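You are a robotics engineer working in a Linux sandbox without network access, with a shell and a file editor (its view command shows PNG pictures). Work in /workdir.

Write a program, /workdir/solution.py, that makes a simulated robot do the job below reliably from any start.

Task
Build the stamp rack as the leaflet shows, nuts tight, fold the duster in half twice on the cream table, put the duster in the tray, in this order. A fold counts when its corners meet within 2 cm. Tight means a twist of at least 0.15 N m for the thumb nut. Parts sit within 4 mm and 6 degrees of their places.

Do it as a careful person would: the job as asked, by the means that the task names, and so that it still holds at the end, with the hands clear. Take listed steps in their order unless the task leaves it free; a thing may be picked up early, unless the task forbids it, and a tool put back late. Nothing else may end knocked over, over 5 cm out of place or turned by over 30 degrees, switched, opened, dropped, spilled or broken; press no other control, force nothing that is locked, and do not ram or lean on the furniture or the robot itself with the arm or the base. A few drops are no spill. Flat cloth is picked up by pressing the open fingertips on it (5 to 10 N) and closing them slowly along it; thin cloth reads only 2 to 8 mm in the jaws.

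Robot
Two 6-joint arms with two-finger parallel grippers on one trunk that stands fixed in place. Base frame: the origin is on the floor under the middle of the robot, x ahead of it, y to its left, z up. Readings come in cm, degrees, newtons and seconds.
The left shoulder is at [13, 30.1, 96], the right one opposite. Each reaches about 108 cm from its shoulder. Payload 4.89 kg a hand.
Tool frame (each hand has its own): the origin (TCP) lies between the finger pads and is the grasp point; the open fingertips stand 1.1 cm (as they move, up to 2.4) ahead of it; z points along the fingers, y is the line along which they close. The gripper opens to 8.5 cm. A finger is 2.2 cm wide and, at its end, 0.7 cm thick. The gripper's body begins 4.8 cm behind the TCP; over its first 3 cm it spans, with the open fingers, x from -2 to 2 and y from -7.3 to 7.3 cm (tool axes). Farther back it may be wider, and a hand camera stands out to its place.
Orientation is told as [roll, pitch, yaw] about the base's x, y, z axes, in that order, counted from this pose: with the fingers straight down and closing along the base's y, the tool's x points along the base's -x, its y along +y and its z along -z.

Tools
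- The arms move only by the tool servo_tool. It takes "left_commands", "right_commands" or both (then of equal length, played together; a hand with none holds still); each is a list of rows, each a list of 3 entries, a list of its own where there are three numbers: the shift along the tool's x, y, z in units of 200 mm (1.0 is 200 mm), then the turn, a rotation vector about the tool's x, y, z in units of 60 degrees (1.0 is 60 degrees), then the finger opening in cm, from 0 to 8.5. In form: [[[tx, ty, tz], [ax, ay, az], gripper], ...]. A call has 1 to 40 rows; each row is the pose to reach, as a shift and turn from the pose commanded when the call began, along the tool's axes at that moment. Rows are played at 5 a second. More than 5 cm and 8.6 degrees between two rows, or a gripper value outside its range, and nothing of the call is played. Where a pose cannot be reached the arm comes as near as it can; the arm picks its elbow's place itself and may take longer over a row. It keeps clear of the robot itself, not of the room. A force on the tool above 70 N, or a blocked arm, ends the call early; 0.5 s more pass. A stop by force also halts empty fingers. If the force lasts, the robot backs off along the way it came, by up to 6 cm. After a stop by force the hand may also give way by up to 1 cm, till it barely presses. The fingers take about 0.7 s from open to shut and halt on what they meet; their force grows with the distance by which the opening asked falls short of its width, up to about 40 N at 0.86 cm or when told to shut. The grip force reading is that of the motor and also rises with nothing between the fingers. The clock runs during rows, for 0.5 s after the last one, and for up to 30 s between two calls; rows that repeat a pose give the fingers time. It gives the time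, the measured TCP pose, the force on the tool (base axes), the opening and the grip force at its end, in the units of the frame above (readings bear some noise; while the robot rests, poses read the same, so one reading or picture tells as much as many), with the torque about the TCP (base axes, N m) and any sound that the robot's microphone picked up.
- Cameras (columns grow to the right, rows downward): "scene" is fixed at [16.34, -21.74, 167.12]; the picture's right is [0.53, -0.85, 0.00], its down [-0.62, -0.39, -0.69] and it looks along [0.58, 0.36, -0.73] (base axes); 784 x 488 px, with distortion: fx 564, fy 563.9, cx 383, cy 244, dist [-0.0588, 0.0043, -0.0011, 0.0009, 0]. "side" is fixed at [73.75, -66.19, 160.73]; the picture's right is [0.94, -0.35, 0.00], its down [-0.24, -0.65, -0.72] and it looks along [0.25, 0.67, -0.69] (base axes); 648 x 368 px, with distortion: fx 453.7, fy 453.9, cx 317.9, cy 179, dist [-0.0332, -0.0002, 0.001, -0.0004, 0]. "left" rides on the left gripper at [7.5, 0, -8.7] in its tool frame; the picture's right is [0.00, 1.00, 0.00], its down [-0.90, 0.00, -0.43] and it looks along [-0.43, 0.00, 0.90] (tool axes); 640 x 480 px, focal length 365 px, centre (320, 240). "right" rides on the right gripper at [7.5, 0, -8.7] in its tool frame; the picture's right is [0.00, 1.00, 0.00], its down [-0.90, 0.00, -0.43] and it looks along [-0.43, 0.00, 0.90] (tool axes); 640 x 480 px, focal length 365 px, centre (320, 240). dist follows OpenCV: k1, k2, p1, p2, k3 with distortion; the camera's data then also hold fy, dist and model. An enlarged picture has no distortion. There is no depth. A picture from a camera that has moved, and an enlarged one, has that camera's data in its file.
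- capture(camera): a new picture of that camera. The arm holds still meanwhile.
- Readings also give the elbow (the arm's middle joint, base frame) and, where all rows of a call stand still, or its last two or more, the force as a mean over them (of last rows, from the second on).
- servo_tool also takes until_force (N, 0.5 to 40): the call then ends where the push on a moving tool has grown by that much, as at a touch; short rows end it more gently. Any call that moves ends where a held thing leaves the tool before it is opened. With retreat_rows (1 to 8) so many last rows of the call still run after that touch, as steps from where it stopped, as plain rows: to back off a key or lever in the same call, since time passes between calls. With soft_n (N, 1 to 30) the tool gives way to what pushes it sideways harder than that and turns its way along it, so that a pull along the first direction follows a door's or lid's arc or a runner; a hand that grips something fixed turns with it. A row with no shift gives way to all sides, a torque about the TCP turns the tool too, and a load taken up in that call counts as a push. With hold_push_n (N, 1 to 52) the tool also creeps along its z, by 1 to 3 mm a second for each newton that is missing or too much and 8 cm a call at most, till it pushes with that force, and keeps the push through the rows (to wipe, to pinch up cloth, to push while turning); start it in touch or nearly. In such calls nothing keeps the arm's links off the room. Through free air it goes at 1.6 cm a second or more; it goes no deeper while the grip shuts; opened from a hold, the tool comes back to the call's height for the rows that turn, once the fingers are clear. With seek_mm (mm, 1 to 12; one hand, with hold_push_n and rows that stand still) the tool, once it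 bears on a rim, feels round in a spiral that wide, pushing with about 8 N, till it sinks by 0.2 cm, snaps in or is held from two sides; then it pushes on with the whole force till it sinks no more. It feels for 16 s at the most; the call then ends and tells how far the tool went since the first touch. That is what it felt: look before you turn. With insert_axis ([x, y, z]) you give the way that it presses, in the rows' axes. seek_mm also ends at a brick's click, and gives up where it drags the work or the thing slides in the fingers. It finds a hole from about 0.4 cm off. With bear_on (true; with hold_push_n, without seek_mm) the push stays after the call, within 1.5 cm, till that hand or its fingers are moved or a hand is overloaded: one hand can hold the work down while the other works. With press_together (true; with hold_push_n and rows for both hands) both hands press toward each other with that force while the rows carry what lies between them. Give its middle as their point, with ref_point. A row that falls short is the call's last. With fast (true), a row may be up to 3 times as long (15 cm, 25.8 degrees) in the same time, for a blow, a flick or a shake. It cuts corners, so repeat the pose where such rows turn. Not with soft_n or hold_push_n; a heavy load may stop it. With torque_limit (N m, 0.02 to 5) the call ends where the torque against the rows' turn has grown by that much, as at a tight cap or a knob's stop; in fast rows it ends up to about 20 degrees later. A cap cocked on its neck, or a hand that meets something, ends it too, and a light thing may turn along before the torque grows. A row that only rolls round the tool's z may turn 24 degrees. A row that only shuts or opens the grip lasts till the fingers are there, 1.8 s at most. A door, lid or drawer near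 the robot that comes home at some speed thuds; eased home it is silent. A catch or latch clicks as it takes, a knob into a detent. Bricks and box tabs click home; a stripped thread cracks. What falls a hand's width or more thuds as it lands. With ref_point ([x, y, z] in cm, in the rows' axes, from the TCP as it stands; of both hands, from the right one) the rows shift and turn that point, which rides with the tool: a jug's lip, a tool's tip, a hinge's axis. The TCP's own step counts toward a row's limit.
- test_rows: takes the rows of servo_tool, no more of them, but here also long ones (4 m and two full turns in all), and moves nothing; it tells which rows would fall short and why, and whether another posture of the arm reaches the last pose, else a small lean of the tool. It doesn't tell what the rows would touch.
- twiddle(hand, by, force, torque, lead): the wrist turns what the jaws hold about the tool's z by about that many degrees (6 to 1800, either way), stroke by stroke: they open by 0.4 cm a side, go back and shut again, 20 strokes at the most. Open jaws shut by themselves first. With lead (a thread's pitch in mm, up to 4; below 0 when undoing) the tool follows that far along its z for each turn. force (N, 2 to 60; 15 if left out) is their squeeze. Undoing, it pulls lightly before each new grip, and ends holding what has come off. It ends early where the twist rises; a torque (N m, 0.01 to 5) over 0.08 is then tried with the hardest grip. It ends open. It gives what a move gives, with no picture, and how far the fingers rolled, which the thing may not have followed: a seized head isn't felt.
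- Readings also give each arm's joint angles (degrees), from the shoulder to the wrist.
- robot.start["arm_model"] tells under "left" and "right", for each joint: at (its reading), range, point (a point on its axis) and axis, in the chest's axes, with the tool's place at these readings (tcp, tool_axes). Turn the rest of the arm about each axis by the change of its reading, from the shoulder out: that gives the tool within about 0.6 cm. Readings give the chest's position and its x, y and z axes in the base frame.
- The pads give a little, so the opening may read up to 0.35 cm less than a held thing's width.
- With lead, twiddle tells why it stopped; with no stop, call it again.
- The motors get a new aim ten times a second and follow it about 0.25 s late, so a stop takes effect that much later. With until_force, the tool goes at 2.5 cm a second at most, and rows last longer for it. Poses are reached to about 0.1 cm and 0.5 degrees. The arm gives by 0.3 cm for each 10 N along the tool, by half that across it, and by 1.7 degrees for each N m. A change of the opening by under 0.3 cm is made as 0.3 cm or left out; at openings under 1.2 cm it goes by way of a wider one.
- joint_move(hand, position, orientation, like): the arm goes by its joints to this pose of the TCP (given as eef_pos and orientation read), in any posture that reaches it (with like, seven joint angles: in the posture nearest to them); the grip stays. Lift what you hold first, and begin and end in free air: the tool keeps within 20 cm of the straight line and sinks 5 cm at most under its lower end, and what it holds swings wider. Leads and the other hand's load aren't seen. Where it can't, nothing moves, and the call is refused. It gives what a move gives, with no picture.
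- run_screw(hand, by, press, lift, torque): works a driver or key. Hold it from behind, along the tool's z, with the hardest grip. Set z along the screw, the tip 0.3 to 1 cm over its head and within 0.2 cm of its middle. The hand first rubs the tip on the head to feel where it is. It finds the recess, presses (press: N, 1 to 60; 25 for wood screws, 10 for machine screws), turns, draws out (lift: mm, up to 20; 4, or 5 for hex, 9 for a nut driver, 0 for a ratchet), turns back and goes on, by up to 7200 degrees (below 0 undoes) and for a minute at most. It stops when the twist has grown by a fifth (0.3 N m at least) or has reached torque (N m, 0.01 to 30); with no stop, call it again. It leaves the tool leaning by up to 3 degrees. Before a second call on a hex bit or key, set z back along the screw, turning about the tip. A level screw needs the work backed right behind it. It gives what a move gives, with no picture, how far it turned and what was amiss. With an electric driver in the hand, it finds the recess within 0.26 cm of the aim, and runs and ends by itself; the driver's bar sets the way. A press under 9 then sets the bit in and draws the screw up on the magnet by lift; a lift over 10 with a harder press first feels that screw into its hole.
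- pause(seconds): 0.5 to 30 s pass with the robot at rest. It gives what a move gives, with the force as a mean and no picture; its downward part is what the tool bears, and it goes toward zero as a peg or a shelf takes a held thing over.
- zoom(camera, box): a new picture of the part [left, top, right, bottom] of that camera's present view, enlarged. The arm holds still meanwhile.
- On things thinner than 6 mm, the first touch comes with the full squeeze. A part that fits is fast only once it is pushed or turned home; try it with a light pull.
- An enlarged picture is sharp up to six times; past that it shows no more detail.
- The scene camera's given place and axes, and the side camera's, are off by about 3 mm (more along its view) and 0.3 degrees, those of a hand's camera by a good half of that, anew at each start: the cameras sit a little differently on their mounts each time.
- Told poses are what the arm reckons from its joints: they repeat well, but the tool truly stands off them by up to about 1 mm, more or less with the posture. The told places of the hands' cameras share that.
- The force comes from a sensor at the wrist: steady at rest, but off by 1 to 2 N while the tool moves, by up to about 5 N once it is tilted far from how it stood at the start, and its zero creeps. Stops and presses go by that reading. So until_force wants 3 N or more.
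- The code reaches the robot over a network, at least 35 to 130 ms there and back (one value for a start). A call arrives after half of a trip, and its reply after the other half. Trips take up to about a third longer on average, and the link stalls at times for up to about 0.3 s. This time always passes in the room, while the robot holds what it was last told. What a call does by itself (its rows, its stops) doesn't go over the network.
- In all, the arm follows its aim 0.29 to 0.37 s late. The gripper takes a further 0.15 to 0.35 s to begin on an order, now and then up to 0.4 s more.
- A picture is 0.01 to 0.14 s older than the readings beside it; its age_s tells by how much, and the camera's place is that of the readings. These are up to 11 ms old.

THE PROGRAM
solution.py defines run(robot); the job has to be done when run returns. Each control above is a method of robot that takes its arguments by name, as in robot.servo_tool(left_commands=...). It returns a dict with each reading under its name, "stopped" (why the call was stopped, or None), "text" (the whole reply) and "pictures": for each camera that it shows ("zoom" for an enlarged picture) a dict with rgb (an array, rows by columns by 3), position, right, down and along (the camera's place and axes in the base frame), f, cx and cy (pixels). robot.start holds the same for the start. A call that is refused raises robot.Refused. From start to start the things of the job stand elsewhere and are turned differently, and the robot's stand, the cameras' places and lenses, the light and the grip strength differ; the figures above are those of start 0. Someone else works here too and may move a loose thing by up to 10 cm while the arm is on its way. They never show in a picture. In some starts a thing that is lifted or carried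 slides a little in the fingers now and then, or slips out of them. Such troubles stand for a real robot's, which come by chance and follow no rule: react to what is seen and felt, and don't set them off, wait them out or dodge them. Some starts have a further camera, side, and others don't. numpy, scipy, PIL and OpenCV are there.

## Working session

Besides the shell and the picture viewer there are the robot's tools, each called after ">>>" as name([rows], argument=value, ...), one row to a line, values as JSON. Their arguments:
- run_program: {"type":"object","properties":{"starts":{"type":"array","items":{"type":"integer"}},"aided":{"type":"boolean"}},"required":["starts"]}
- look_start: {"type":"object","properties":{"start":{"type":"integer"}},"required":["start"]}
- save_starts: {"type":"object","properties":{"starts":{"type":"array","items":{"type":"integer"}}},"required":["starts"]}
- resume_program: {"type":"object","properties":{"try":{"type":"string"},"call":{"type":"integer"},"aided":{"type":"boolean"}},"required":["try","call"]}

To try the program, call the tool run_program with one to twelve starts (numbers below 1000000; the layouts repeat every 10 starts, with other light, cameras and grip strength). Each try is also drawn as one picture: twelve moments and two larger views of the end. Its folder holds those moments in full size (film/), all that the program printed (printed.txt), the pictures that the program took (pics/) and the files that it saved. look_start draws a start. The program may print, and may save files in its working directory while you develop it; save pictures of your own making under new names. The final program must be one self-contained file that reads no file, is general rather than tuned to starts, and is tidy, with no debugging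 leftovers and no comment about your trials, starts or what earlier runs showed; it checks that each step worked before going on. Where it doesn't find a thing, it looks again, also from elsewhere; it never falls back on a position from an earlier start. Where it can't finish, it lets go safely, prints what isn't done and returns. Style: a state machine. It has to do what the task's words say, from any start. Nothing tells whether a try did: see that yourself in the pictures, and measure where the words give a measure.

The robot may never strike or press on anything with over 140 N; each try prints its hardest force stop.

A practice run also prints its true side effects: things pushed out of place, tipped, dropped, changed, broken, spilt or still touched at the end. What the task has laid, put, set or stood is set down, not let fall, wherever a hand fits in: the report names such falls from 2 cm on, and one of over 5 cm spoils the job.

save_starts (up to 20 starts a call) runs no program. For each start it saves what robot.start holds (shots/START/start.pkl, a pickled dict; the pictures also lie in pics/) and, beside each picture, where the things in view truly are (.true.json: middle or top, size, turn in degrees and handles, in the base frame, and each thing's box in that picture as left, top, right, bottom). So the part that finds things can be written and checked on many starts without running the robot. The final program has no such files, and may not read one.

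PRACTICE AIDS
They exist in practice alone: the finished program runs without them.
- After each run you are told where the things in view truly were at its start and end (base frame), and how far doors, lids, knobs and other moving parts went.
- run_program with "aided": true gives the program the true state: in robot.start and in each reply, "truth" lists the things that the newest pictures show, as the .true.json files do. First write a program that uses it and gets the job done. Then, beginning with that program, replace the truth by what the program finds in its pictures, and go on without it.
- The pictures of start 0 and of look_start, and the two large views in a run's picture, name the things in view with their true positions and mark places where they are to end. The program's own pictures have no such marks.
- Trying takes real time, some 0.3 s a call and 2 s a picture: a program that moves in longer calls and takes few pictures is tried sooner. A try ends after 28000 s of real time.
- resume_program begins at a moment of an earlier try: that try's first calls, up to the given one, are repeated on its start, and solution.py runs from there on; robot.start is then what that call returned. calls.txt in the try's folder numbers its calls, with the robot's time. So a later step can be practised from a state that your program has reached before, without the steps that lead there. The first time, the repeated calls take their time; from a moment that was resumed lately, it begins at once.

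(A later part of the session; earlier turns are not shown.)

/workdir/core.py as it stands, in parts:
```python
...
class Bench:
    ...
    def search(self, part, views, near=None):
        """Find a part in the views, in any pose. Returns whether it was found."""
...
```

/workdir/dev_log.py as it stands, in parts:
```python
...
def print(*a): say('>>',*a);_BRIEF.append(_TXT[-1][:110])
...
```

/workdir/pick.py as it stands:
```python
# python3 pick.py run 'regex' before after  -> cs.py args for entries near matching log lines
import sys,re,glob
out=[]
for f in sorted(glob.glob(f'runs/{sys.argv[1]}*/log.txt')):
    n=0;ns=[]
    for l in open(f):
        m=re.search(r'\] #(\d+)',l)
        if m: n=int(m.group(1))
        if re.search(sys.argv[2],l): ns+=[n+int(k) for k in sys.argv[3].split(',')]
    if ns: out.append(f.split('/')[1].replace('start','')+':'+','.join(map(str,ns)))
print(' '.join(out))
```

View /workdir/tmp/a.png

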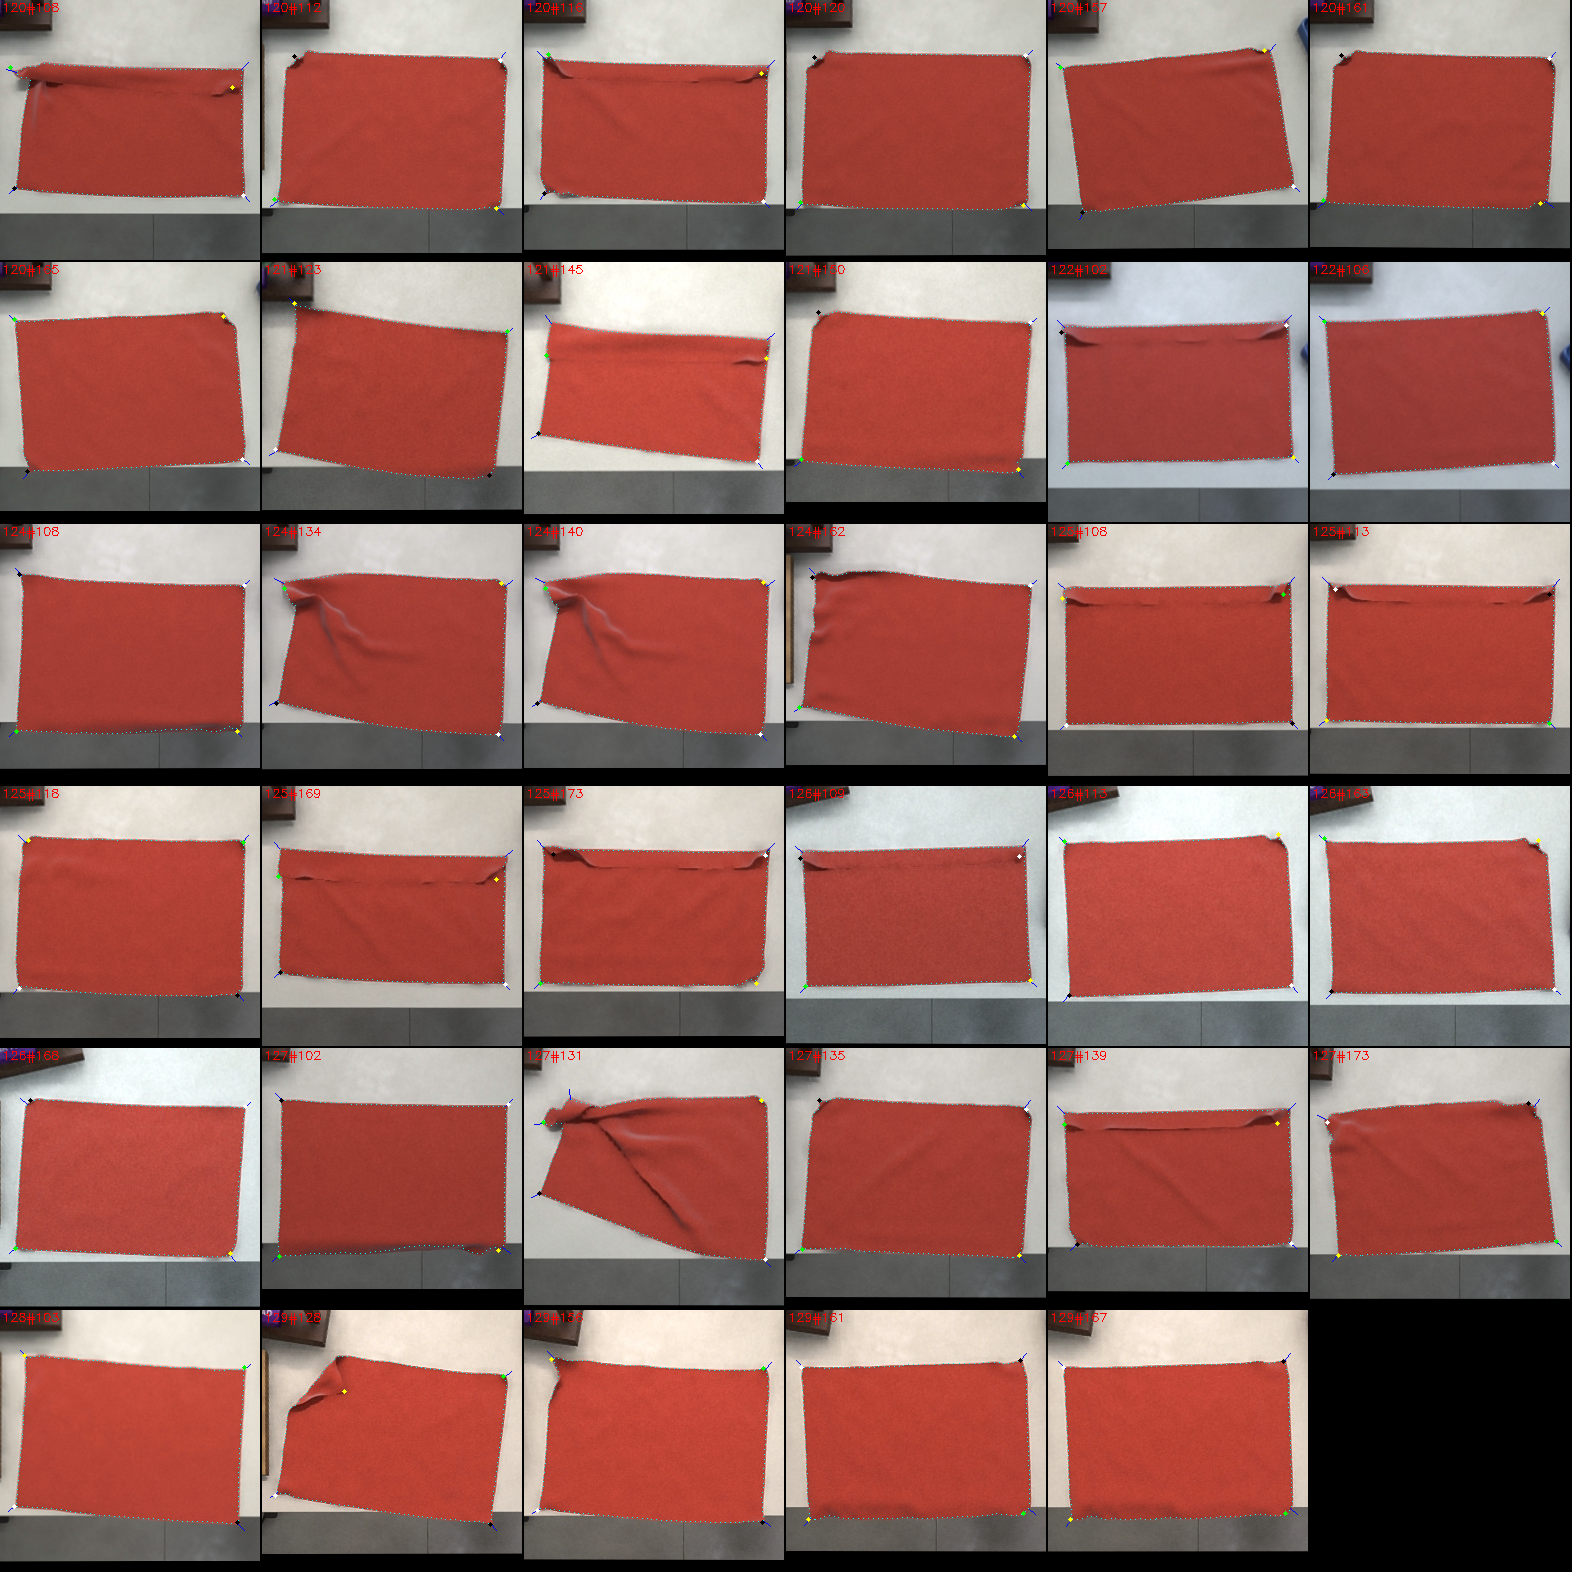

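```bash
cd /workdir; export PYTHONPATH=$PYTHONPATH:/workdir; grep -E ">> (strip|packet|tray)|clamped|ends|last" runs/040_start12[0145]/log.txt | grep -v "last 2" | cut -c15-120; python3 cs.py -7 $(python3 pick.py 040_start12[145] '>> strip' 0,1,2,3,4,5,-3)
```

```text
120/log.txt:[628 1094s] last 8.60 1.20
120/log.txt:[635 1110s] >> strip 418 37.1x12.5 [ 2.2  3.5 32.5 34.2 35.2 36.8]
120/log.txt:[635 1110s] ends [-0.89 -1.58]
120/log.txt:[640 1120s] clamped 15 0.48 [5.6 2.1 7.3]
120/log.txt:[652 1142s] >> packet 219 18.0x13.0 [1.2 2.2 2.4 3.  3.4 3.5]
120/log.txt:[659 1156s] clamped 0 0.60 [2.9 0.8 8. ]
120/log.txt:[669 1175s] >> tray 233 17.8x14.4 [0.7 1.8 2.  2.  2.2 2.6]
120/log.txt:[806 1457s] last 8.60 1.20
120/log.txt:[813 1472s] >> strip 421 36.0x12.5 [ 0.3  1.  34.2 34.4 35.2 35.4]
120/log.txt:[813 1472s] ends [-1.31 -1.2 ]
120/log.txt:[818 1483s] clamped 10 0.52 [6.4 0.9 7.1]
120/log.txt:[830 1504s] >> packet 219 17.9x12.9 [0.2 0.7 1.3 1.6 1.7 2. ]
120/log.txt:[837 1517s] clamped 0 0.64 [3.5 0.6 7.9]
120/log.txt:[847 1537s] >> tray 220 17.9x12.9 [0.2 0.3 1.6 1.6 1.7 1.7]
121/log.txt:[714 1315s] last 8.60 1.20
121/log.txt:[721 1331s] >> strip 422 38.1x13.4 [ 4.9  5.  31.2 34.4 34.6 37.5]
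121/log.txt:[721 1331s] ends [-2.29 -0.49]
121/log.txt:[726 1341s] clamped 0 0.21 [2.1 1.6 2.4]
121/log.txt:[738 1363s] >> packet 241 20.0x13.9 [0.7 4.8 5.  5.  5.4 9.9]
124/log.txt:[516 915s] last 8.60 1.20
124/log.txt:[523 931s] >> strip 419 37.7x12.3 [ 2.7  6.8 32.7 35.3 35.4 37.9]
124/log.txt:[523 931s] ends [-0.97 -0.75]
124/log.txt:[528 941s] clamped 0 0.20 [-1.4  1.   5.2]
124/log.txt:[540 962s] >> packet 234 19.3x14.8 [3.1 3.4 5.3 5.8 6.1 7. ]
124/log.txt:[736 1382s] last 8.60 1.20
124/log.txt:[743 1398s] >> strip 418 36.1x12.6 [ 1.   2.6 34.8 35.  35.4 35.7]
124/log.txt:[743 1398s] ends [-1.35 -1.63]
124/log.txt:[748 1408s] clamped 0 0.17 [2.5 2.3 4.8]
124/log.txt:[760 1430s] >> packet 238 18.2x14.4 [1.  1.8 2.5 8.8 9.3 9.5]
125/log.txt:[543 984s] last 8.60 1.20
125/log.txt:[550 999s] >> strip 423 36.3x13.2 [ 0.8  3.2 33.3 33.7 35.2 35.6]
125/log.txt:[550 999s] ends [-2.25 -1.88]
125/log.txt:[555 1010s] clamped 0 0.48 [ 3.  -0.1  1.7]
125/log.txt:[567 1031s] >> packet 222 18.2x13.5 [1.4 2.1 2.1 2.6 3.1 3.4]
```

View /workdir/tmp/a.png

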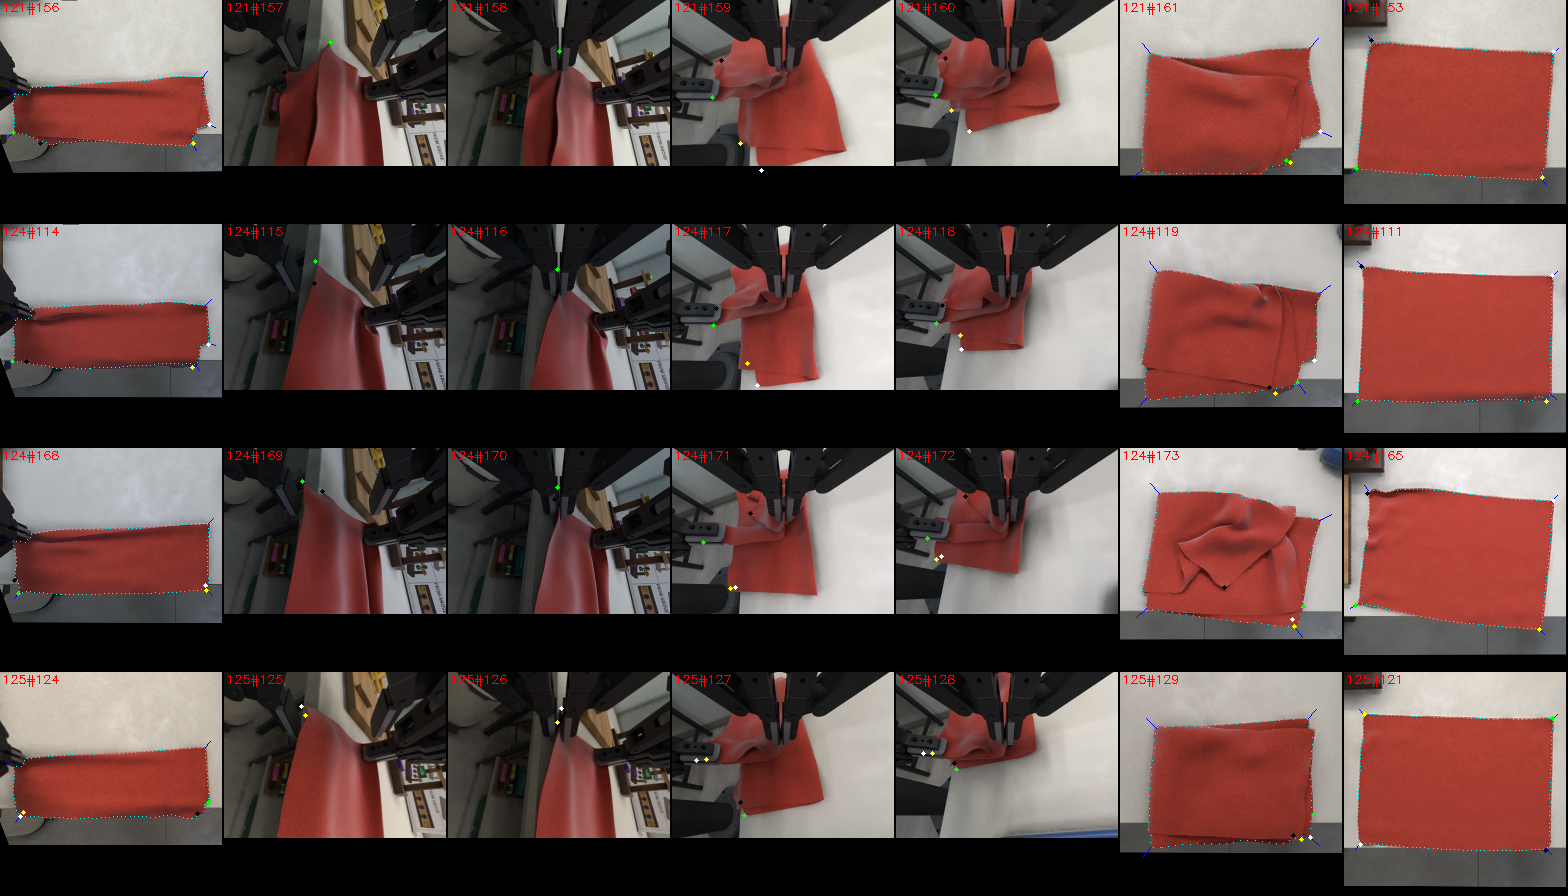

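```bash
cd /workdir; export PYTHONPATH=$PYTHONPATH:/workdir; cat > tmp/mid.py <<'EOF'
import sys,re,glob,ast,numpy as np
np.set_printoptions(suppress=True,precision=1,linewidth=200)
n=np.linalg.norm
for f in sorted(sum([glob.glob(f'runs/{r}_*/log.txt') for r in sys.argv[1:]],[])):
    st=None;c=None
    for l in open(f):
        if '] front ' in l: front=float(l.split()[-1])
        if '== ' in l: st=l.split()[-1]
        m=re.search(r'#\d+ area .*?\((\[\[.*\]\])',l)
        if m: c=np.array(ast.literal_eval(m.group(1)))
        if st=='fold_once' and 'pinched' in l:
            v=[np.array(x.split(),float) for x in re.findall(r'\[([-\d\. ]+)\]',l)];P=[v[1],v[3]];c0=c;op=re.findall(r'(?:left|right) ([\d.]+)',l)
        if '>> strip' in l:
            o=[]
            for p in P:
                i,j=sorted(np.argsort(n(c0[:,:2]-p[:2],axis=1))[:2],key=lambda k:c0[k,0])
                d=c0[j]-c0[i];d[2]=0;L=n(d);d/=L;a=(p-c0[i])@d
                g=c[j]-c[i]
                o.append(f'near {a:4.1f} far {L-a:4.1f} over {front-c0[i,0]:4.1f} z {c0[i,2]-74.1:4.1f},{c0[j,2]-74.1:3.1f} -> dx {g[0]:4.1f} dy {g[1]:4.1f}')
            print(f[5:8],f.split('start')[1][:3],' | '.join(o),*op)
EOF
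python3 tmp/mid.py 038 039 040
```

```text
038 100 near 12.1 far 12.1 over  0.1 z  0.3,0.8 -> dx  0.3 dy -1.0 | near 12.2 far 11.7 over -2.9 z  0.2,1.1 -> dx  1.8 dy -0.6 0.2 0.24
038 101 near 12.4 far 11.9 over -1.4 z  0.0,0.3 -> dx  0.9 dy  0.1 | near 12.6 far 11.4 over  1.4 z -0.1,1.5 -> dx  1.7 dy  0.6 0.71 0.24
038 102 near 12.4 far 11.8 over -4.6 z  0.0,0.2 -> dx -0.8 dy -0.3 | near 12.4 far 12.4 over -2.3 z  0.0,0.0 -> dx  0.7 dy -0.5 0.29 0.24
038 103 near 12.4 far 11.6 over -3.7 z  0.0,0.6 -> dx  0.4 dy -0.1 | near 12.4 far 12.3 over  0.1 z  0.1,0.0 -> dx  1.3 dy  0.0 0.24 0.24
038 104 near 12.1 far  5.1 over -5.3 z  0.3,1.5 -> dx  0.4 dy -1.0 | near 13.1 far 11.1 over  2.0 z -1.3,0.5 -> dx  1.0 dy -1.1 0.24 0.24
038 105 near 12.3 far 12.2 over  0.9 z -0.2,0.0 -> dx  0.3 dy  0.5 | near 12.3 far 12.2 over -1.2 z  0.0,0.0 -> dx  0.5 dy -0.1 0.28 0.24
038 106 near 12.2 far 10.5 over -3.9 z  0.5,1.8 -> dx  1.5 dy  0.0 | near 12.3 far 11.9 over -0.6 z  0.2,1.2 -> dx  1.4 dy -0.1 0.24 0.24
038 107 near 12.1 far 10.0 over -2.9 z  0.5,2.0 -> dx  1.9 dy  0.7 | near 11.6 far 12.9 over  2.0 z  1.1,0.0 -> dx -0.1 dy -0.2 0.25 0.25
038 108 near 12.2 far 11.6 over -5.8 z  0.0,0.3 -> dx  0.4 dy -0.2 | near 12.3 far 12.5 over -1.9 z  0.0,0.0 -> dx  0.4 dy  0.1 0.28 0.28
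038 109 near 12.3 far 10.7 over -6.5 z  0.0,1.1 -> dx  1.3 dy  0.1 | near 12.0 far 12.6 over  0.7 z  0.8,0.0 -> dx  0.6 dy  0.0 0.68 0.23
039 112 near 12.1 far 12.2 over -4.8 z  0.4,0.0 -> dx  0.6 dy  0.0 | near 12.2 far 12.4 over -2.3 z  0.1,0.0 -> dx  0.3 dy -0.2 0.24 0.24
039 113 near 12.3 far 12.1 over -2.3 z  0.0,0.3 -> dx  0.5 dy  0.0 | near 12.3 far 12.6 over  0.3 z  0.2,0.0 -> dx  0.7 dy -0.3 0.25 0.25
039 114 near 12.2 far 11.6 over -0.1 z  0.0,0.2 -> dx  0.7 dy  0.8 | near 12.4 far 12.3 over  0.2 z  0.0,0.8 -> dx  0.2 dy  0.7 0.23 0.28
039 115 near 12.3 far 12.1 over  0.5 z -0.1,0.1 -> dx -0.2 dy  0.0 | near 12.5 far 11.7 over  0.3 z  0.0,1.2 -> dx  0.6 dy  0.0 0.28 0.24
039 116 near 12.4 far 11.7 over -3.8 z  0.0,0.2 -> dx  0.4 dy  0.2 | near 12.0 far 12.6 over  0.2 z  0.5,0.0 -> dx  0.3 dy  0.0 0.25 0.25
039 117 near 11.8 far 10.8 over -3.4 z  0.8,1.9 -> dx -0.5 dy  0.3 | near 12.9 far 11.8 over  2.0 z -0.8,0.0 -> dx -1.3 dy -1.3 0.24 0.84
039 118 near 12.3 far  9.3 over -7.0 z  0.1,1.7 -> dx  1.6 dy  0.5 | near 12.4 far 12.5 over -2.7 z  0.1,0.0 -> dx  0.5 dy  0.5 1.15 0.29
039 119 near 12.4 far 11.8 over -5.0 z  0.0,1.3 -> dx  0.9 dy  0.1 | near 12.5 far 12.4 over  0.8 z  0.0,0.0 -> dx  0.9 dy -0.3 0.29 0.29
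040 120 near 11.8 far 12.1 over -0.8 z  1.0,1.2 -> dx  0.5 dy -1.6 | near 12.5 far 11.3 over -0.5 z  0.0,1.1 -> dx  1.1 dy -2.6 0.28 0.68
040 120 near 12.2 far 12.3 over  0.5 z  0.0,0.0 -> dx -0.1 dy  1.0 | near 12.4 far 11.4 over -1.6 z  0.0,1.8 -> dx  0.2 dy -0.2 0.28 0.28
040 121 near 11.7 far 12.4 over  0.1 z  1.2,0.5 -> dx -2.0 dy -3.1 | near 12.6 far 10.8 over  1.9 z -0.7,1.1 -> dx  3.7 dy -3.1 0.72 0.87
040 122 near 12.4 far 12.2 over -2.3 z  0.0,0.0 -> dx  0.5 dy  0.4 | near 12.3 far 11.7 over -4.2 z  0.0,1.1 -> dx  0.5 dy -0.1 0.28 0.24
040 124 near 12.6 far 11.9 over  1.5 z  0.0,0.4 -> dx  0.0 dy -2.7 | near 13.6 far  9.0 over  1.6 z -2.7,1.1 -> dx  4.5 dy -2.7 0.28 0.25
040 124 near 12.3 far  8.3 over -2.0 z  0.3,1.6 -> dx  2.5 dy  0.6 | near 12.9 far 11.3 over  2.6 z -1.0,0.7 -> dx  1.0 dy  0.2 0.28 0.25
040 125 near 12.4 far 11.4 over -0.5 z  0.0,0.8 -> dx  0.7 dy -0.4 | near 12.7 far 11.2 over  0.5 z -0.2,1.1 -> dx  2.0 dy -1.8 0.25 0.28
040 127 near 13.0 far 11.4 over  2.0 z -0.8,0.0 -> dx  4.3 dy -1.0 | near 13.2 far  9.9 over  1.3 z -2.6,0.0 -> dx  4.6 dy -1.4 0.27 0.32
040 128 near 12.2 far 12.1 over -1.3 z  0.0,0.1 -> dx  0.3 dy -0.1 | near 12.2 far 12.6 over  1.2 z -0.1,0.0 -> dx  0.3 dy  0.0 0.27 0.24
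```

```bash
cd /workdir; for s in 0 1 2 4 5 6 7 8 9; do echo -n "$s: "; awk '/== /{st=$NF} /\] last/{if(st=="spread") printf "%s/%s ",$4,$5} /\] front/{printf "front %s ", $4}' runs/040_start12$s/log.txt; echo; done; grep -n -A22 "def prepare_site" src/70_rack.py; grep -n '"base"' src/15_shapes.py; grep -n -A45 "^class Space" src/50_plan.py
```

```text
0: front 58.41 21.50/1.20 21.50/1.20 21.50/1.20 21.50/1.20 21.50/1.20 21.50/1.20 21.50/1.20 
1: front 63.39 20.00/1.20 20.00/1.20 20.00/1.20 
2: front 58.57 25.50/1.20 25.50/1.20 
4: front 63.56 20.00/1.20 20.00/1.20 20.00/1.20 
5: front 58.63 22.00/1.20 22.00/1.20 22.00/1.20 22.00/1.20 22.00/1.20 
6: front 58.41 23.50/1.20 23.50/1.20 23.50/1.20 23.50/1.20 
7: front 58.53 21.00/1.20 21.00/1.20 21.00/1.20 21.00/1.20 21.00/1.20 21.00/1.20 
8: front 58.47 22.50/1.20 
9: front 58.57 20.50/1.20 20.50/1.20 20.00/1.20 
112:    def prepare_site(self):
113-        """Move away the small parts that the rack would hem in, and bring the base within reach."""
114-        base, site = self.bench.base, self.site()
115-        for part in self.bench.known():
116-            on_table = self.bench.floor(part.middle, base, part) == TABLE
117-            if part.round and on_table and base.shape.depth(apply(inverse(site), part.cloud)).max() > -2.8:
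118-                self.inspect(part)
119-                plan = self.planner.restaging(part)
120-                if plan:
121-                    self.restage(plan)
122-        if norm(apply(site, base.shape.hull) - apply(base.pose, base.shape.hull)).max() > 0.5:
123-            self.fetch([base], site)
124-            self.put_down(site)
125-            base.pose = level(at_height(base.pose[:3, 3], TABLE), base.yaw)
126-            self.inspect(base)
127-
128-    def sight(self, part, point, radius, ways=freedom([X, Y])):
129-        """Refine a standing part's pose from an enlarged view round one of its points. Returns the shift."""
130-        view = self.rig.look_at(self.arm, [apply(part.pose, point)], radius)
131-        if self.load:
132-            self.load.pose = self.load_pose
133-        fit = fit_shape(part.shape, part.pose, [view], ways, (0.6,) + FINE, self.bench.known(part), point)
134-        shift = apply(fit.pose, point) - apply(part.pose, point)
160:        "base": base_shape,
48:class Space:
49-    """The obstacles on the table as points, for testing poses of the hand and its load."""
50-
51-    def __init__(self, bench, *without):
52-        self.parts = bench.known(*without)
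53-        heaps = bench.heaps
54-        for part in filter(lambda part: part and part.round and part.pose is not None, without):
55-            heaps = heaps[norm(heaps - part.middle) > part.shape.radius + 3.5]
56-        clouds = [part.cloud for part in self.parts + bench.fixtures] + [heaps + Z * up for up in (-1.0, 0.5, 2.0)]
57-        self.points = np.concatenate(clouds)
58-        self.points = self.points[self.points[:, 2] > TABLE + 0.15]
59-        self.points = self.points[np.argsort(self.points[:, 2])]
60-        self.far = bench.limits[1][0]
61-
62-    def hits(self, frame, boxes):
63-        """Whether any obstacle lies in one of the boxes, which are given in the frame."""
64-        low, high = boxes[:, 0], boxes[:, 1]
65-        lowest = frame[2, 3] + np.minimum(low * frame[2, :3], high * frame[2, :3]).sum(1).min()
66-        points = apply(inverse(frame), self.points[np.searchsorted(self.points[:, 2], lowest):])
67-        points = points[((points > low.min(0)) & (points < high.max(0))).all(1)][:, None]
68-        return ((points > low) & (points < high)).all(2).any()
69-
70-    def admits_hand(self, arm, frame, opening, room, under=0.1):
71-        """Whether the hand fits at a pose, with some room round it and under its fingertips."""
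72-        boxes = hand_boxes(round(opening, 1)).copy()
73-        margins = np.tile([room, room, under], (len(boxes), 1))
74-        margins[4:] += 0.3
75-        margins[-1] += 0.5
76-        lows = frame[2, 3] + np.minimum(boxes[:, 0] * frame[2, :3], boxes[:, 1] * frame[2, :3]).sum(1)
77-        fars = frame[0, 3] + np.maximum(boxes[:, 0] * frame[0, :3], boxes[:, 1] * frame[0, :3]).sum(1)
78-        if (lows < TABLE + margins[:, 2]).any() or (fars > self.far + 0.25 * (lows - TABLE)).any():
79-            return False
80-        if self.hits(frame, boxes + np.stack([-margins, margins], 1)):
81-            return False
82-        if frame[2, 2] > -0.8:
83-            joints = arm.posture(frame).joints
84-            return joints[:, 2].min() > TABLE + 7 and all(
85-                segment_distance(self.points[::5], a, b).min() > 6.5 for a, b in zip(joints, joints[1:]))
86-        return True
87-
88-    def admits_part(self, part, frame, room):
89-        """Whether a part's bounding box, grown by some room, is free at a pose."""
90-        hull = part.shape.hull
91-        return not self.hits(frame, np.array([[hull.min(0) - room, hull.max(0) + room]]))
92-
93-    def covers(self, part):
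```

```bash
cd /workdir; sed -n 1,127p src/70_rack.py; grep -n -A16 "def base_shape" src/15_shapes.py
```

```text
# ---------------------------------------------------------------- building the rack

Place = namedtuple("Place", "kind colour frame entry drop", defaults=[0.0])

BAR_UNDER = SOCKET_FLOOR + POST_TOP
BAR_TOP = BAR_UNDER + BAR_THICK
# The leaflet's steps in order: each part's place on the base, how far above it the part first
# engages, and how far above it the fingers may have to let go.
PLACES = [
    Place("pad", "purple", pose((0, 0, RECESS_FLOOR)), BASE_TOP - RECESS_FLOOR, 0.15),
    *(Place("post", "walnut", pose((0, y, SOCKET_FLOOR)), BASE_TOP - SOCKET_FLOOR) for y in (-SOCKET_Y, SOCKET_Y)),
    Place("bar", "beech", pose((0, 0, BAR_UNDER)), STUD_TOP - POST_TOP),
    *(Place("nut", "brass", pose((0, y, BAR_TOP)), STUD_TOP - POST_TOP - BAR_THICK) for y in (-SOCKET_Y, SOCKET_Y)),
    *(Place("stamp", colour, pose((0, y, BAR_TOP - COLLAR_UNDER)), 1.1, 0.7) for colour, y in SLOT_Y.items()),
    *(Place("knob", "black", pose((0, y, BAR_TOP + COLLAR_TOP - COLLAR_UNDER)), PEG_TOP - COLLAR_TOP)
      for y in SLOT_Y.values()),
]
PECKS = [np.zeros(3)] + [radius * heading(angle) for radius, angles in (
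    (0.17, (0, 180, 60, 240, 120, 300)), (0.32, (0, 180, 36, 216, 144, 324, 72, 252, 108, 288))) for angle in angles]
LOW_CORNERS = ((-1, 1), (-1, -1), (-1, 1))
ROLL_LIMIT = 155
THREAD_PITCH = 0.1
TIGHT = 0.3


class Builder(Handler):
    """Puts the kit's parts in their places, one at a time."""

    def __init__(self, rig, arm):
        super().__init__(rig, arm)
        self.filled = {}
        self.home = self.unfinished = None

    def target(self, place):
        return self.bench.base.pose @ place.frame

    @property
    def open_places(self):
        return [index for index in range(len(PLACES)) if index not in self.filled]

    def candidates(self, place):
        return [part for part in self.bench.parts
                if (part.kind, part.colour) == (place.kind, place.colour) and not part.fitted]

    def seen_at(self, part, frame, views, ways=SLIDING):
        """The part's fit near a pose if the views show its outline and its colour there, else None."""
        others = self.bench.known(part)
        fit = fit_shape(part.shape, frame, views, ways, FINE, others)
        points = apply(fit.pose, part.shape.core[part.shape.core[:, 2] < (2.1 if part.kind == "stamp" else 99)])
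        shades = np.concatenate([view.colour_at(part.colour, points)[
            view.shows(points) & ~hidden_by(others, points, view.eye)] for view in views])
        self.note("seen", part, f"{fit.score:.2f}/{fit.seen} colour {shades.sum():.0f}/{len(shades)}", fit.pose[:3, 3] - frame[:3, 3])  #DEV
        return fit if fit.score > (0.2 if shades.sum() > 0.15 * len(shades) else 0.45) else None

    def follow_rack(self, views):
        """Move what has been built to where the views show it, by its bar or else by its base."""
        bench, base = self.bench, self.bench.base
        anchor = next((part for part in self.filled.values() if part.kind == "bar"), base)
        fit = fit_shape(anchor.shape, anchor.pose, views, SLIDING, COARSE[1:], bench.known(anchor))
        change, before = fit.pose @ inverse(anchor.pose), base.pose
        if fit.score < SURE:
            if not bench.search(base, views):
                raise Setback("the rack is not in sight")
            change, base.pose = base.pose @ inverse(before), before
        for part in [base, *self.filled.values()]:
            part.pose = change @ part.pose

    def review(self, attempt=0):
        """Look at the rack: follow it if it has shifted, and note which parts are in their places."""
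        views = []
        for y in (3.5, -3.5):
            self.travel(hand_pose(apply(self.bench.base.pose, (-8 - attempt, y, 23 + 2 * attempt))), WIDE)
            views.append(self.rig.look(self.arm))
        self.follow_rack(views)
        for index, part in list(self.filled.items()):
            if not self.seen_at(part, part.pose, views):
                part.pose, part.fitted = None, False
                del self.filled[index]
        self.unfinished = None
        for place in [PLACES[index] for index in self.open_places[:1]]:
            part = min(self.candidates(place), key=lambda part: part.pose is not None)
            heights = (0, place.entry / 2, place.entry) if place.kind in ("nut", "knob") else (0,)
            fits = [self.seen_at(part, shifted(self.target(place), Z * up), views, UPRIGHT) for up in heights]
            if any(fits):
                part.pose, self.unfinished = max(filter(None, fits), key=lambda fit: fit.score).pose, part
        self.show("review", views)  #DEV

    def nearest_fitted(self, kind, target):
        return min((part for part in self.filled.values() if part.kind == kind),
                   key=lambda part: norm(part.pose[:2, 3] - target[:2, 3]))

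    def spare_at(self, base_pose):
        """How much of the arm's length is left at the farther nut, were the base at this pose."""
        return min(self.arm.posture(hand_pose(apply(base_pose, (0, y, BAR_TOP + 3.5)))).spare
                   for y in (-SOCKET_Y, SOCKET_Y))

    def site(self):
        """Where to build: where the base is, or a little nearer if the far nut would be out of reach there."""
        base = self.bench.base
        if self.spare_at(base.pose) > 0.7 and base.tilt < 3:
            return base.pose
        if self.home is None or norm(self.home[:3, 3] - base.pose[:3, 3]) > 5:
            self.home = level(at_height(base.pose[:3, 3], TABLE), base.yaw)
        space = Space(self.bench, *(part for part in self.bench.parts if part.round or part is base))
        outward, options = self.arm.outward(base.middle), [(self.spare_at(self.home), self.home)]
        for distance, aside, yaw in itertools.product(np.arange(0.6, 4.3, 0.6), range(-60, 61, 20), range(-8, 9, 4)):
            site = shifted(self.home @ level((0, 0, 0), yaw), -distance * heading(outward + aside))
            if space.admits_part(base, site, 0.8):
                options.append((min(self.spare_at(site), 2.2) - 0.1 * distance - 0.02 * abs(yaw), site))
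        return max(options, key=lambda option: option[0])[1]

    def prepare_site(self):
        """Move away the small parts that the rack would hem in, and bring the base within reach."""
        base, site = self.bench.base, self.site()
        for part in self.bench.known():
            on_table = self.bench.floor(part.middle, base, part) == TABLE
            if part.round and on_table and base.shape.depth(apply(inverse(site), part.cloud)).max() > -2.8:
                self.inspect(part)
                plan = self.planner.restaging(part)
                if plan:
                    self.restage(plan)
        if norm(apply(site, base.shape.hull) - apply(base.pose, base.shape.hull)).max() > 0.5:
            self.fetch([base], site)
            self.put_down(site)
            base.pose = level(at_height(base.pose[:3, 3], TABLE), base.yaw)
            self.inspect(base)

124:def base_shape():
125-    shape = Shape().box(7.0, 21.0, BASE_TOP, "walnut", 0.7)
126-    for side in (1, -1):
127-        shape.hole(rectangle(1.7, 1.7, (0, side * SOCKET_Y)), BASE_TOP, Z, "walnut", 0.3)
128-    return shape.hole(rectangle(4.76, 7.36), BASE_TOP, Z, "walnut", 0.7)
129-
130-
131-def board_shape():
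132-    shape = Shape().box(20.0, 24.0, BOARD_TOP, "oak", 1.0)
133-    for side in (1, -1):
134-        shape.block(rectangle(5.0, 0.8, (-7.0, 7.0 * side)), BOARD_TOP, BOARD_TOP + 1.0)
135-    return shape
136-
137-
138-def tray_shape():
139-    shape, wall = Shape(), rectangle(0.6, TRAY_SIDE, (TRAY_SIDE / 2 - 0.3, 0))
140-    for outline in (wall, -wall, wall[:, ::-1], -wall[:, ::-1]):
```

```bash
cd /workdir; for s in 0 1 5 8 6; do echo "-- $s"; awk '/== /{st=$NF} st=="fold_once" && /touch|pinched|taut|carry|!!/' runs/040_start12$s/log.txt | head -8 | cut -c1-230; done
```

```text
-- 0
[622 1074s] carry 
[623 1076s] touch left [-0.1 -0.2  1. ] [ 0.02 -0.02  0.  ] [ 0.05 -0.01 -0.07] [ 0. -0.  0.] right [ 0.5 -0.2  2.5] [ 0.02  0.13 -0.01] [ 0.05 -0.    0.05] [ 0.2 -0.3  0. ]
[624 1087s] pinched left 0.28 [-1.5 -1.   9.1] [70.93 42.97 76.46] 0 right 0.68 [0.3 0.6 9. ] [71.42 12.09 76.71] 0
[625 1088s] carry left 0.28 [ 0.4 -0.4  0. ] right 0.28 [ 0.4 -0.5  0.8] 
[626 1090s] carry left 0.28 [ 0.4 -0.4  0.4] right 0.28 [ 0.6 -0.2  0.9] 
[627 1093s] taut 31.90 2.50 31.48
[628 1094s] carry left 0.28 [0.4 0.  0.5] right 0.28 [ 0.5 -0.5  0.8] 
[629 1098s] carry left 0.28 [ 0.2 -1.   1. ] right 0.28 [ 0.6 -0.2  0.9] 
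-- 1
[708 1294s] carry 
[709 1296s] touch left [0.4 0.7 0.8] [-0.11  0.07  0.02] [ 0.09  0.02 -0.04] [ 0.12  0.29 -0.  ] right [0.3 0.5 0.4] [-0.06  0.07  0.03] [ 0.01  0.01 -0.04] [-0.01 -0.1   0.  ]
[710 1307s] pinched left 0.72 [1.3 0.  8.9] [74.77 36.62 76.68] 0 right 0.87 [1.3 0.9 9.6] [74.2   4.96 76.57] 0
[711 1308s] carry left 0.27 [1.2 0.8 0.2] right 0.24 [-0.1  0.8 -0.8] 
[712 1310s] carry left 0.27 [ 0.9  0.9 -0.7] right 0.24 [-0.2  0.6 -0.9] 
[713 1314s] taut 32.74 2.50 32.32
[714 1315s] carry left 0.24 [ 0.9  1.  -0.9] right 0.24 [ 0.2  0.6 -0.6] 
[715 1320s] carry left 0.24 [ 0.1  0.  -0.2] right 0.24 [-0.5  1.3 -0.8] 
-- 5
[537 963s] carry 
[538 964s] touch left [-0.1  0.   1.2] [0.01 0.03 0.02] [ 0.07  0.03 -0.03] [-0.1  0.   0. ] right [-0.3  0.3  1.3] [-0.06 -0.04 -0.02] [ 0.07  0.03 -0.02] [ 0.01  0.2  -0.  ]
[539 976s] pinched left 0.25 [-1.9 -0.7  8.8] [71.48 31.54 76.57] 0 right 0.28 [ 0.3 -1.1  9.5] [70.87 -0.85 76.57] 0
[540 978s] carry left 0.25 [ 0.   0.3 -0.6] right 0.28 [ 0.1 -0.1 -0.5] 
[541 980s] carry left 0.25 [ 0.  -0.1 -1.2] right 0.28 [-0.2 -0.2 -0.5] 
[542 983s] taut 33.11 2.45 32.70
[543 984s] carry left 0.25 [ 0.   0.3 -0.6] right 0.28 [ 0.3  0.6 -0.7] 
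[544 987s] carry left 0.25 [ 0.  -0.4 -0.4] right 0.28 [-0.3  0.7  0.4] 
-- 8
[479 861s] carry 
[480 862s] touch left [0.3 0.1 2.9] [0.   0.08 0.03] [-0.02  0.01 -0.04] [ 0.02  0.2  -0.  ] right [-0.9  1.2  3.1] [-0.17 -0.04  0.02] [-0.04  0.01 -0.02] [-0.2   0.02  0.  ]
[481 877s] pinched left 0.27 [1.  0.8 8.5] [71.8  47.9  76.55] 0 right 0.24 [-0.4  1.   9.1] [69.62 16.41 76.56] 0
[482 878s] carry left 0.27 [ 0.2  0.2 -0.3] right 0.24 [-0.4  0.8 -0.1] 
[483 881s] carry left 0.27 [ 0.7  0.3 -0.3] right 0.24 [-0.9  1.   0.1] 
[484 884s] taut 32.67 3.30 32.12
[485 885s] carry left 0.27 [ 1.   0.9 -0.1] right 0.24 [-0.8  0.7  0.2] 
[486 888s] carry left 0.27 [0.4 0.  0.1] right 0.24 [-0.7  1.1  0. ] 
-- 6
[529 956s] carry 
[530 958s] touch left [0.2 0.6 2.1] [-0.05  0.03  0.01] [-0.   -0.02 -0.03] [-0.2  -0.01  0.  ] right [-0.4 -0.5  0.7] [ 0.06 -0.04  0.  ] [ 0.03 -0.07  0.02] [ 0.01 -0.2   0.  ]
[531 968s] pinched left 0.23 [0.8 0.4 8.4] [71.53 35.9  76.56] 0 right 0.75 [-0.5  0.7  8.1] [72.69  4.33 76.61] 0
[532 970s] !! stopped in row 4 (right hand): the held thing left the tool; the commanded pose is now the measured one
[534 972s] carry left 0.23 [0.4 1.  0.8] right 0.2 [-1.  -0.7  1.9] 
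```

```bash
cd /workdir; for d in tmp/src0*; do echo $d; grep -h -A6 "def let_go" $d/80* | tail -5; done
```

```text
tmp/src028
        tracks = {}
        for arm in arms or list(self.holding):
            pinch, spin = self.holding.pop(arm)
            outward = -heading(lean_and_yaw(arm.aim)[1] - spin)
            gaps = [0.0] + list(np.linspace(0, GATHER + 0.8, 5))
tmp/src030
        tracks = {}
        for arm in arms or list(self.holding):
            pinch, spin = self.holding.pop(arm)
            outward = -heading(lean_and_yaw(arm.aim)[1] - spin)
            gaps = [0.0] + list(np.linspace(0, GATHER + 0.8, 5))
tmp/src039
        arms = arms or list(self.holding)
        self.holding = {arm: yaw for arm, yaw in self.holding.items() if arm not in arms}
        self.rig.play({arm: [(arm.aim, gap) for gap in (1.3, 1.5, 2.9, 4.4, 5.8, 5.8)] for arm in arms})
        self.carry({arm: [arm.drawn_in(arm.aim @ pose(-6 * Z))] for arm in arms}, 2.0, 0)
```

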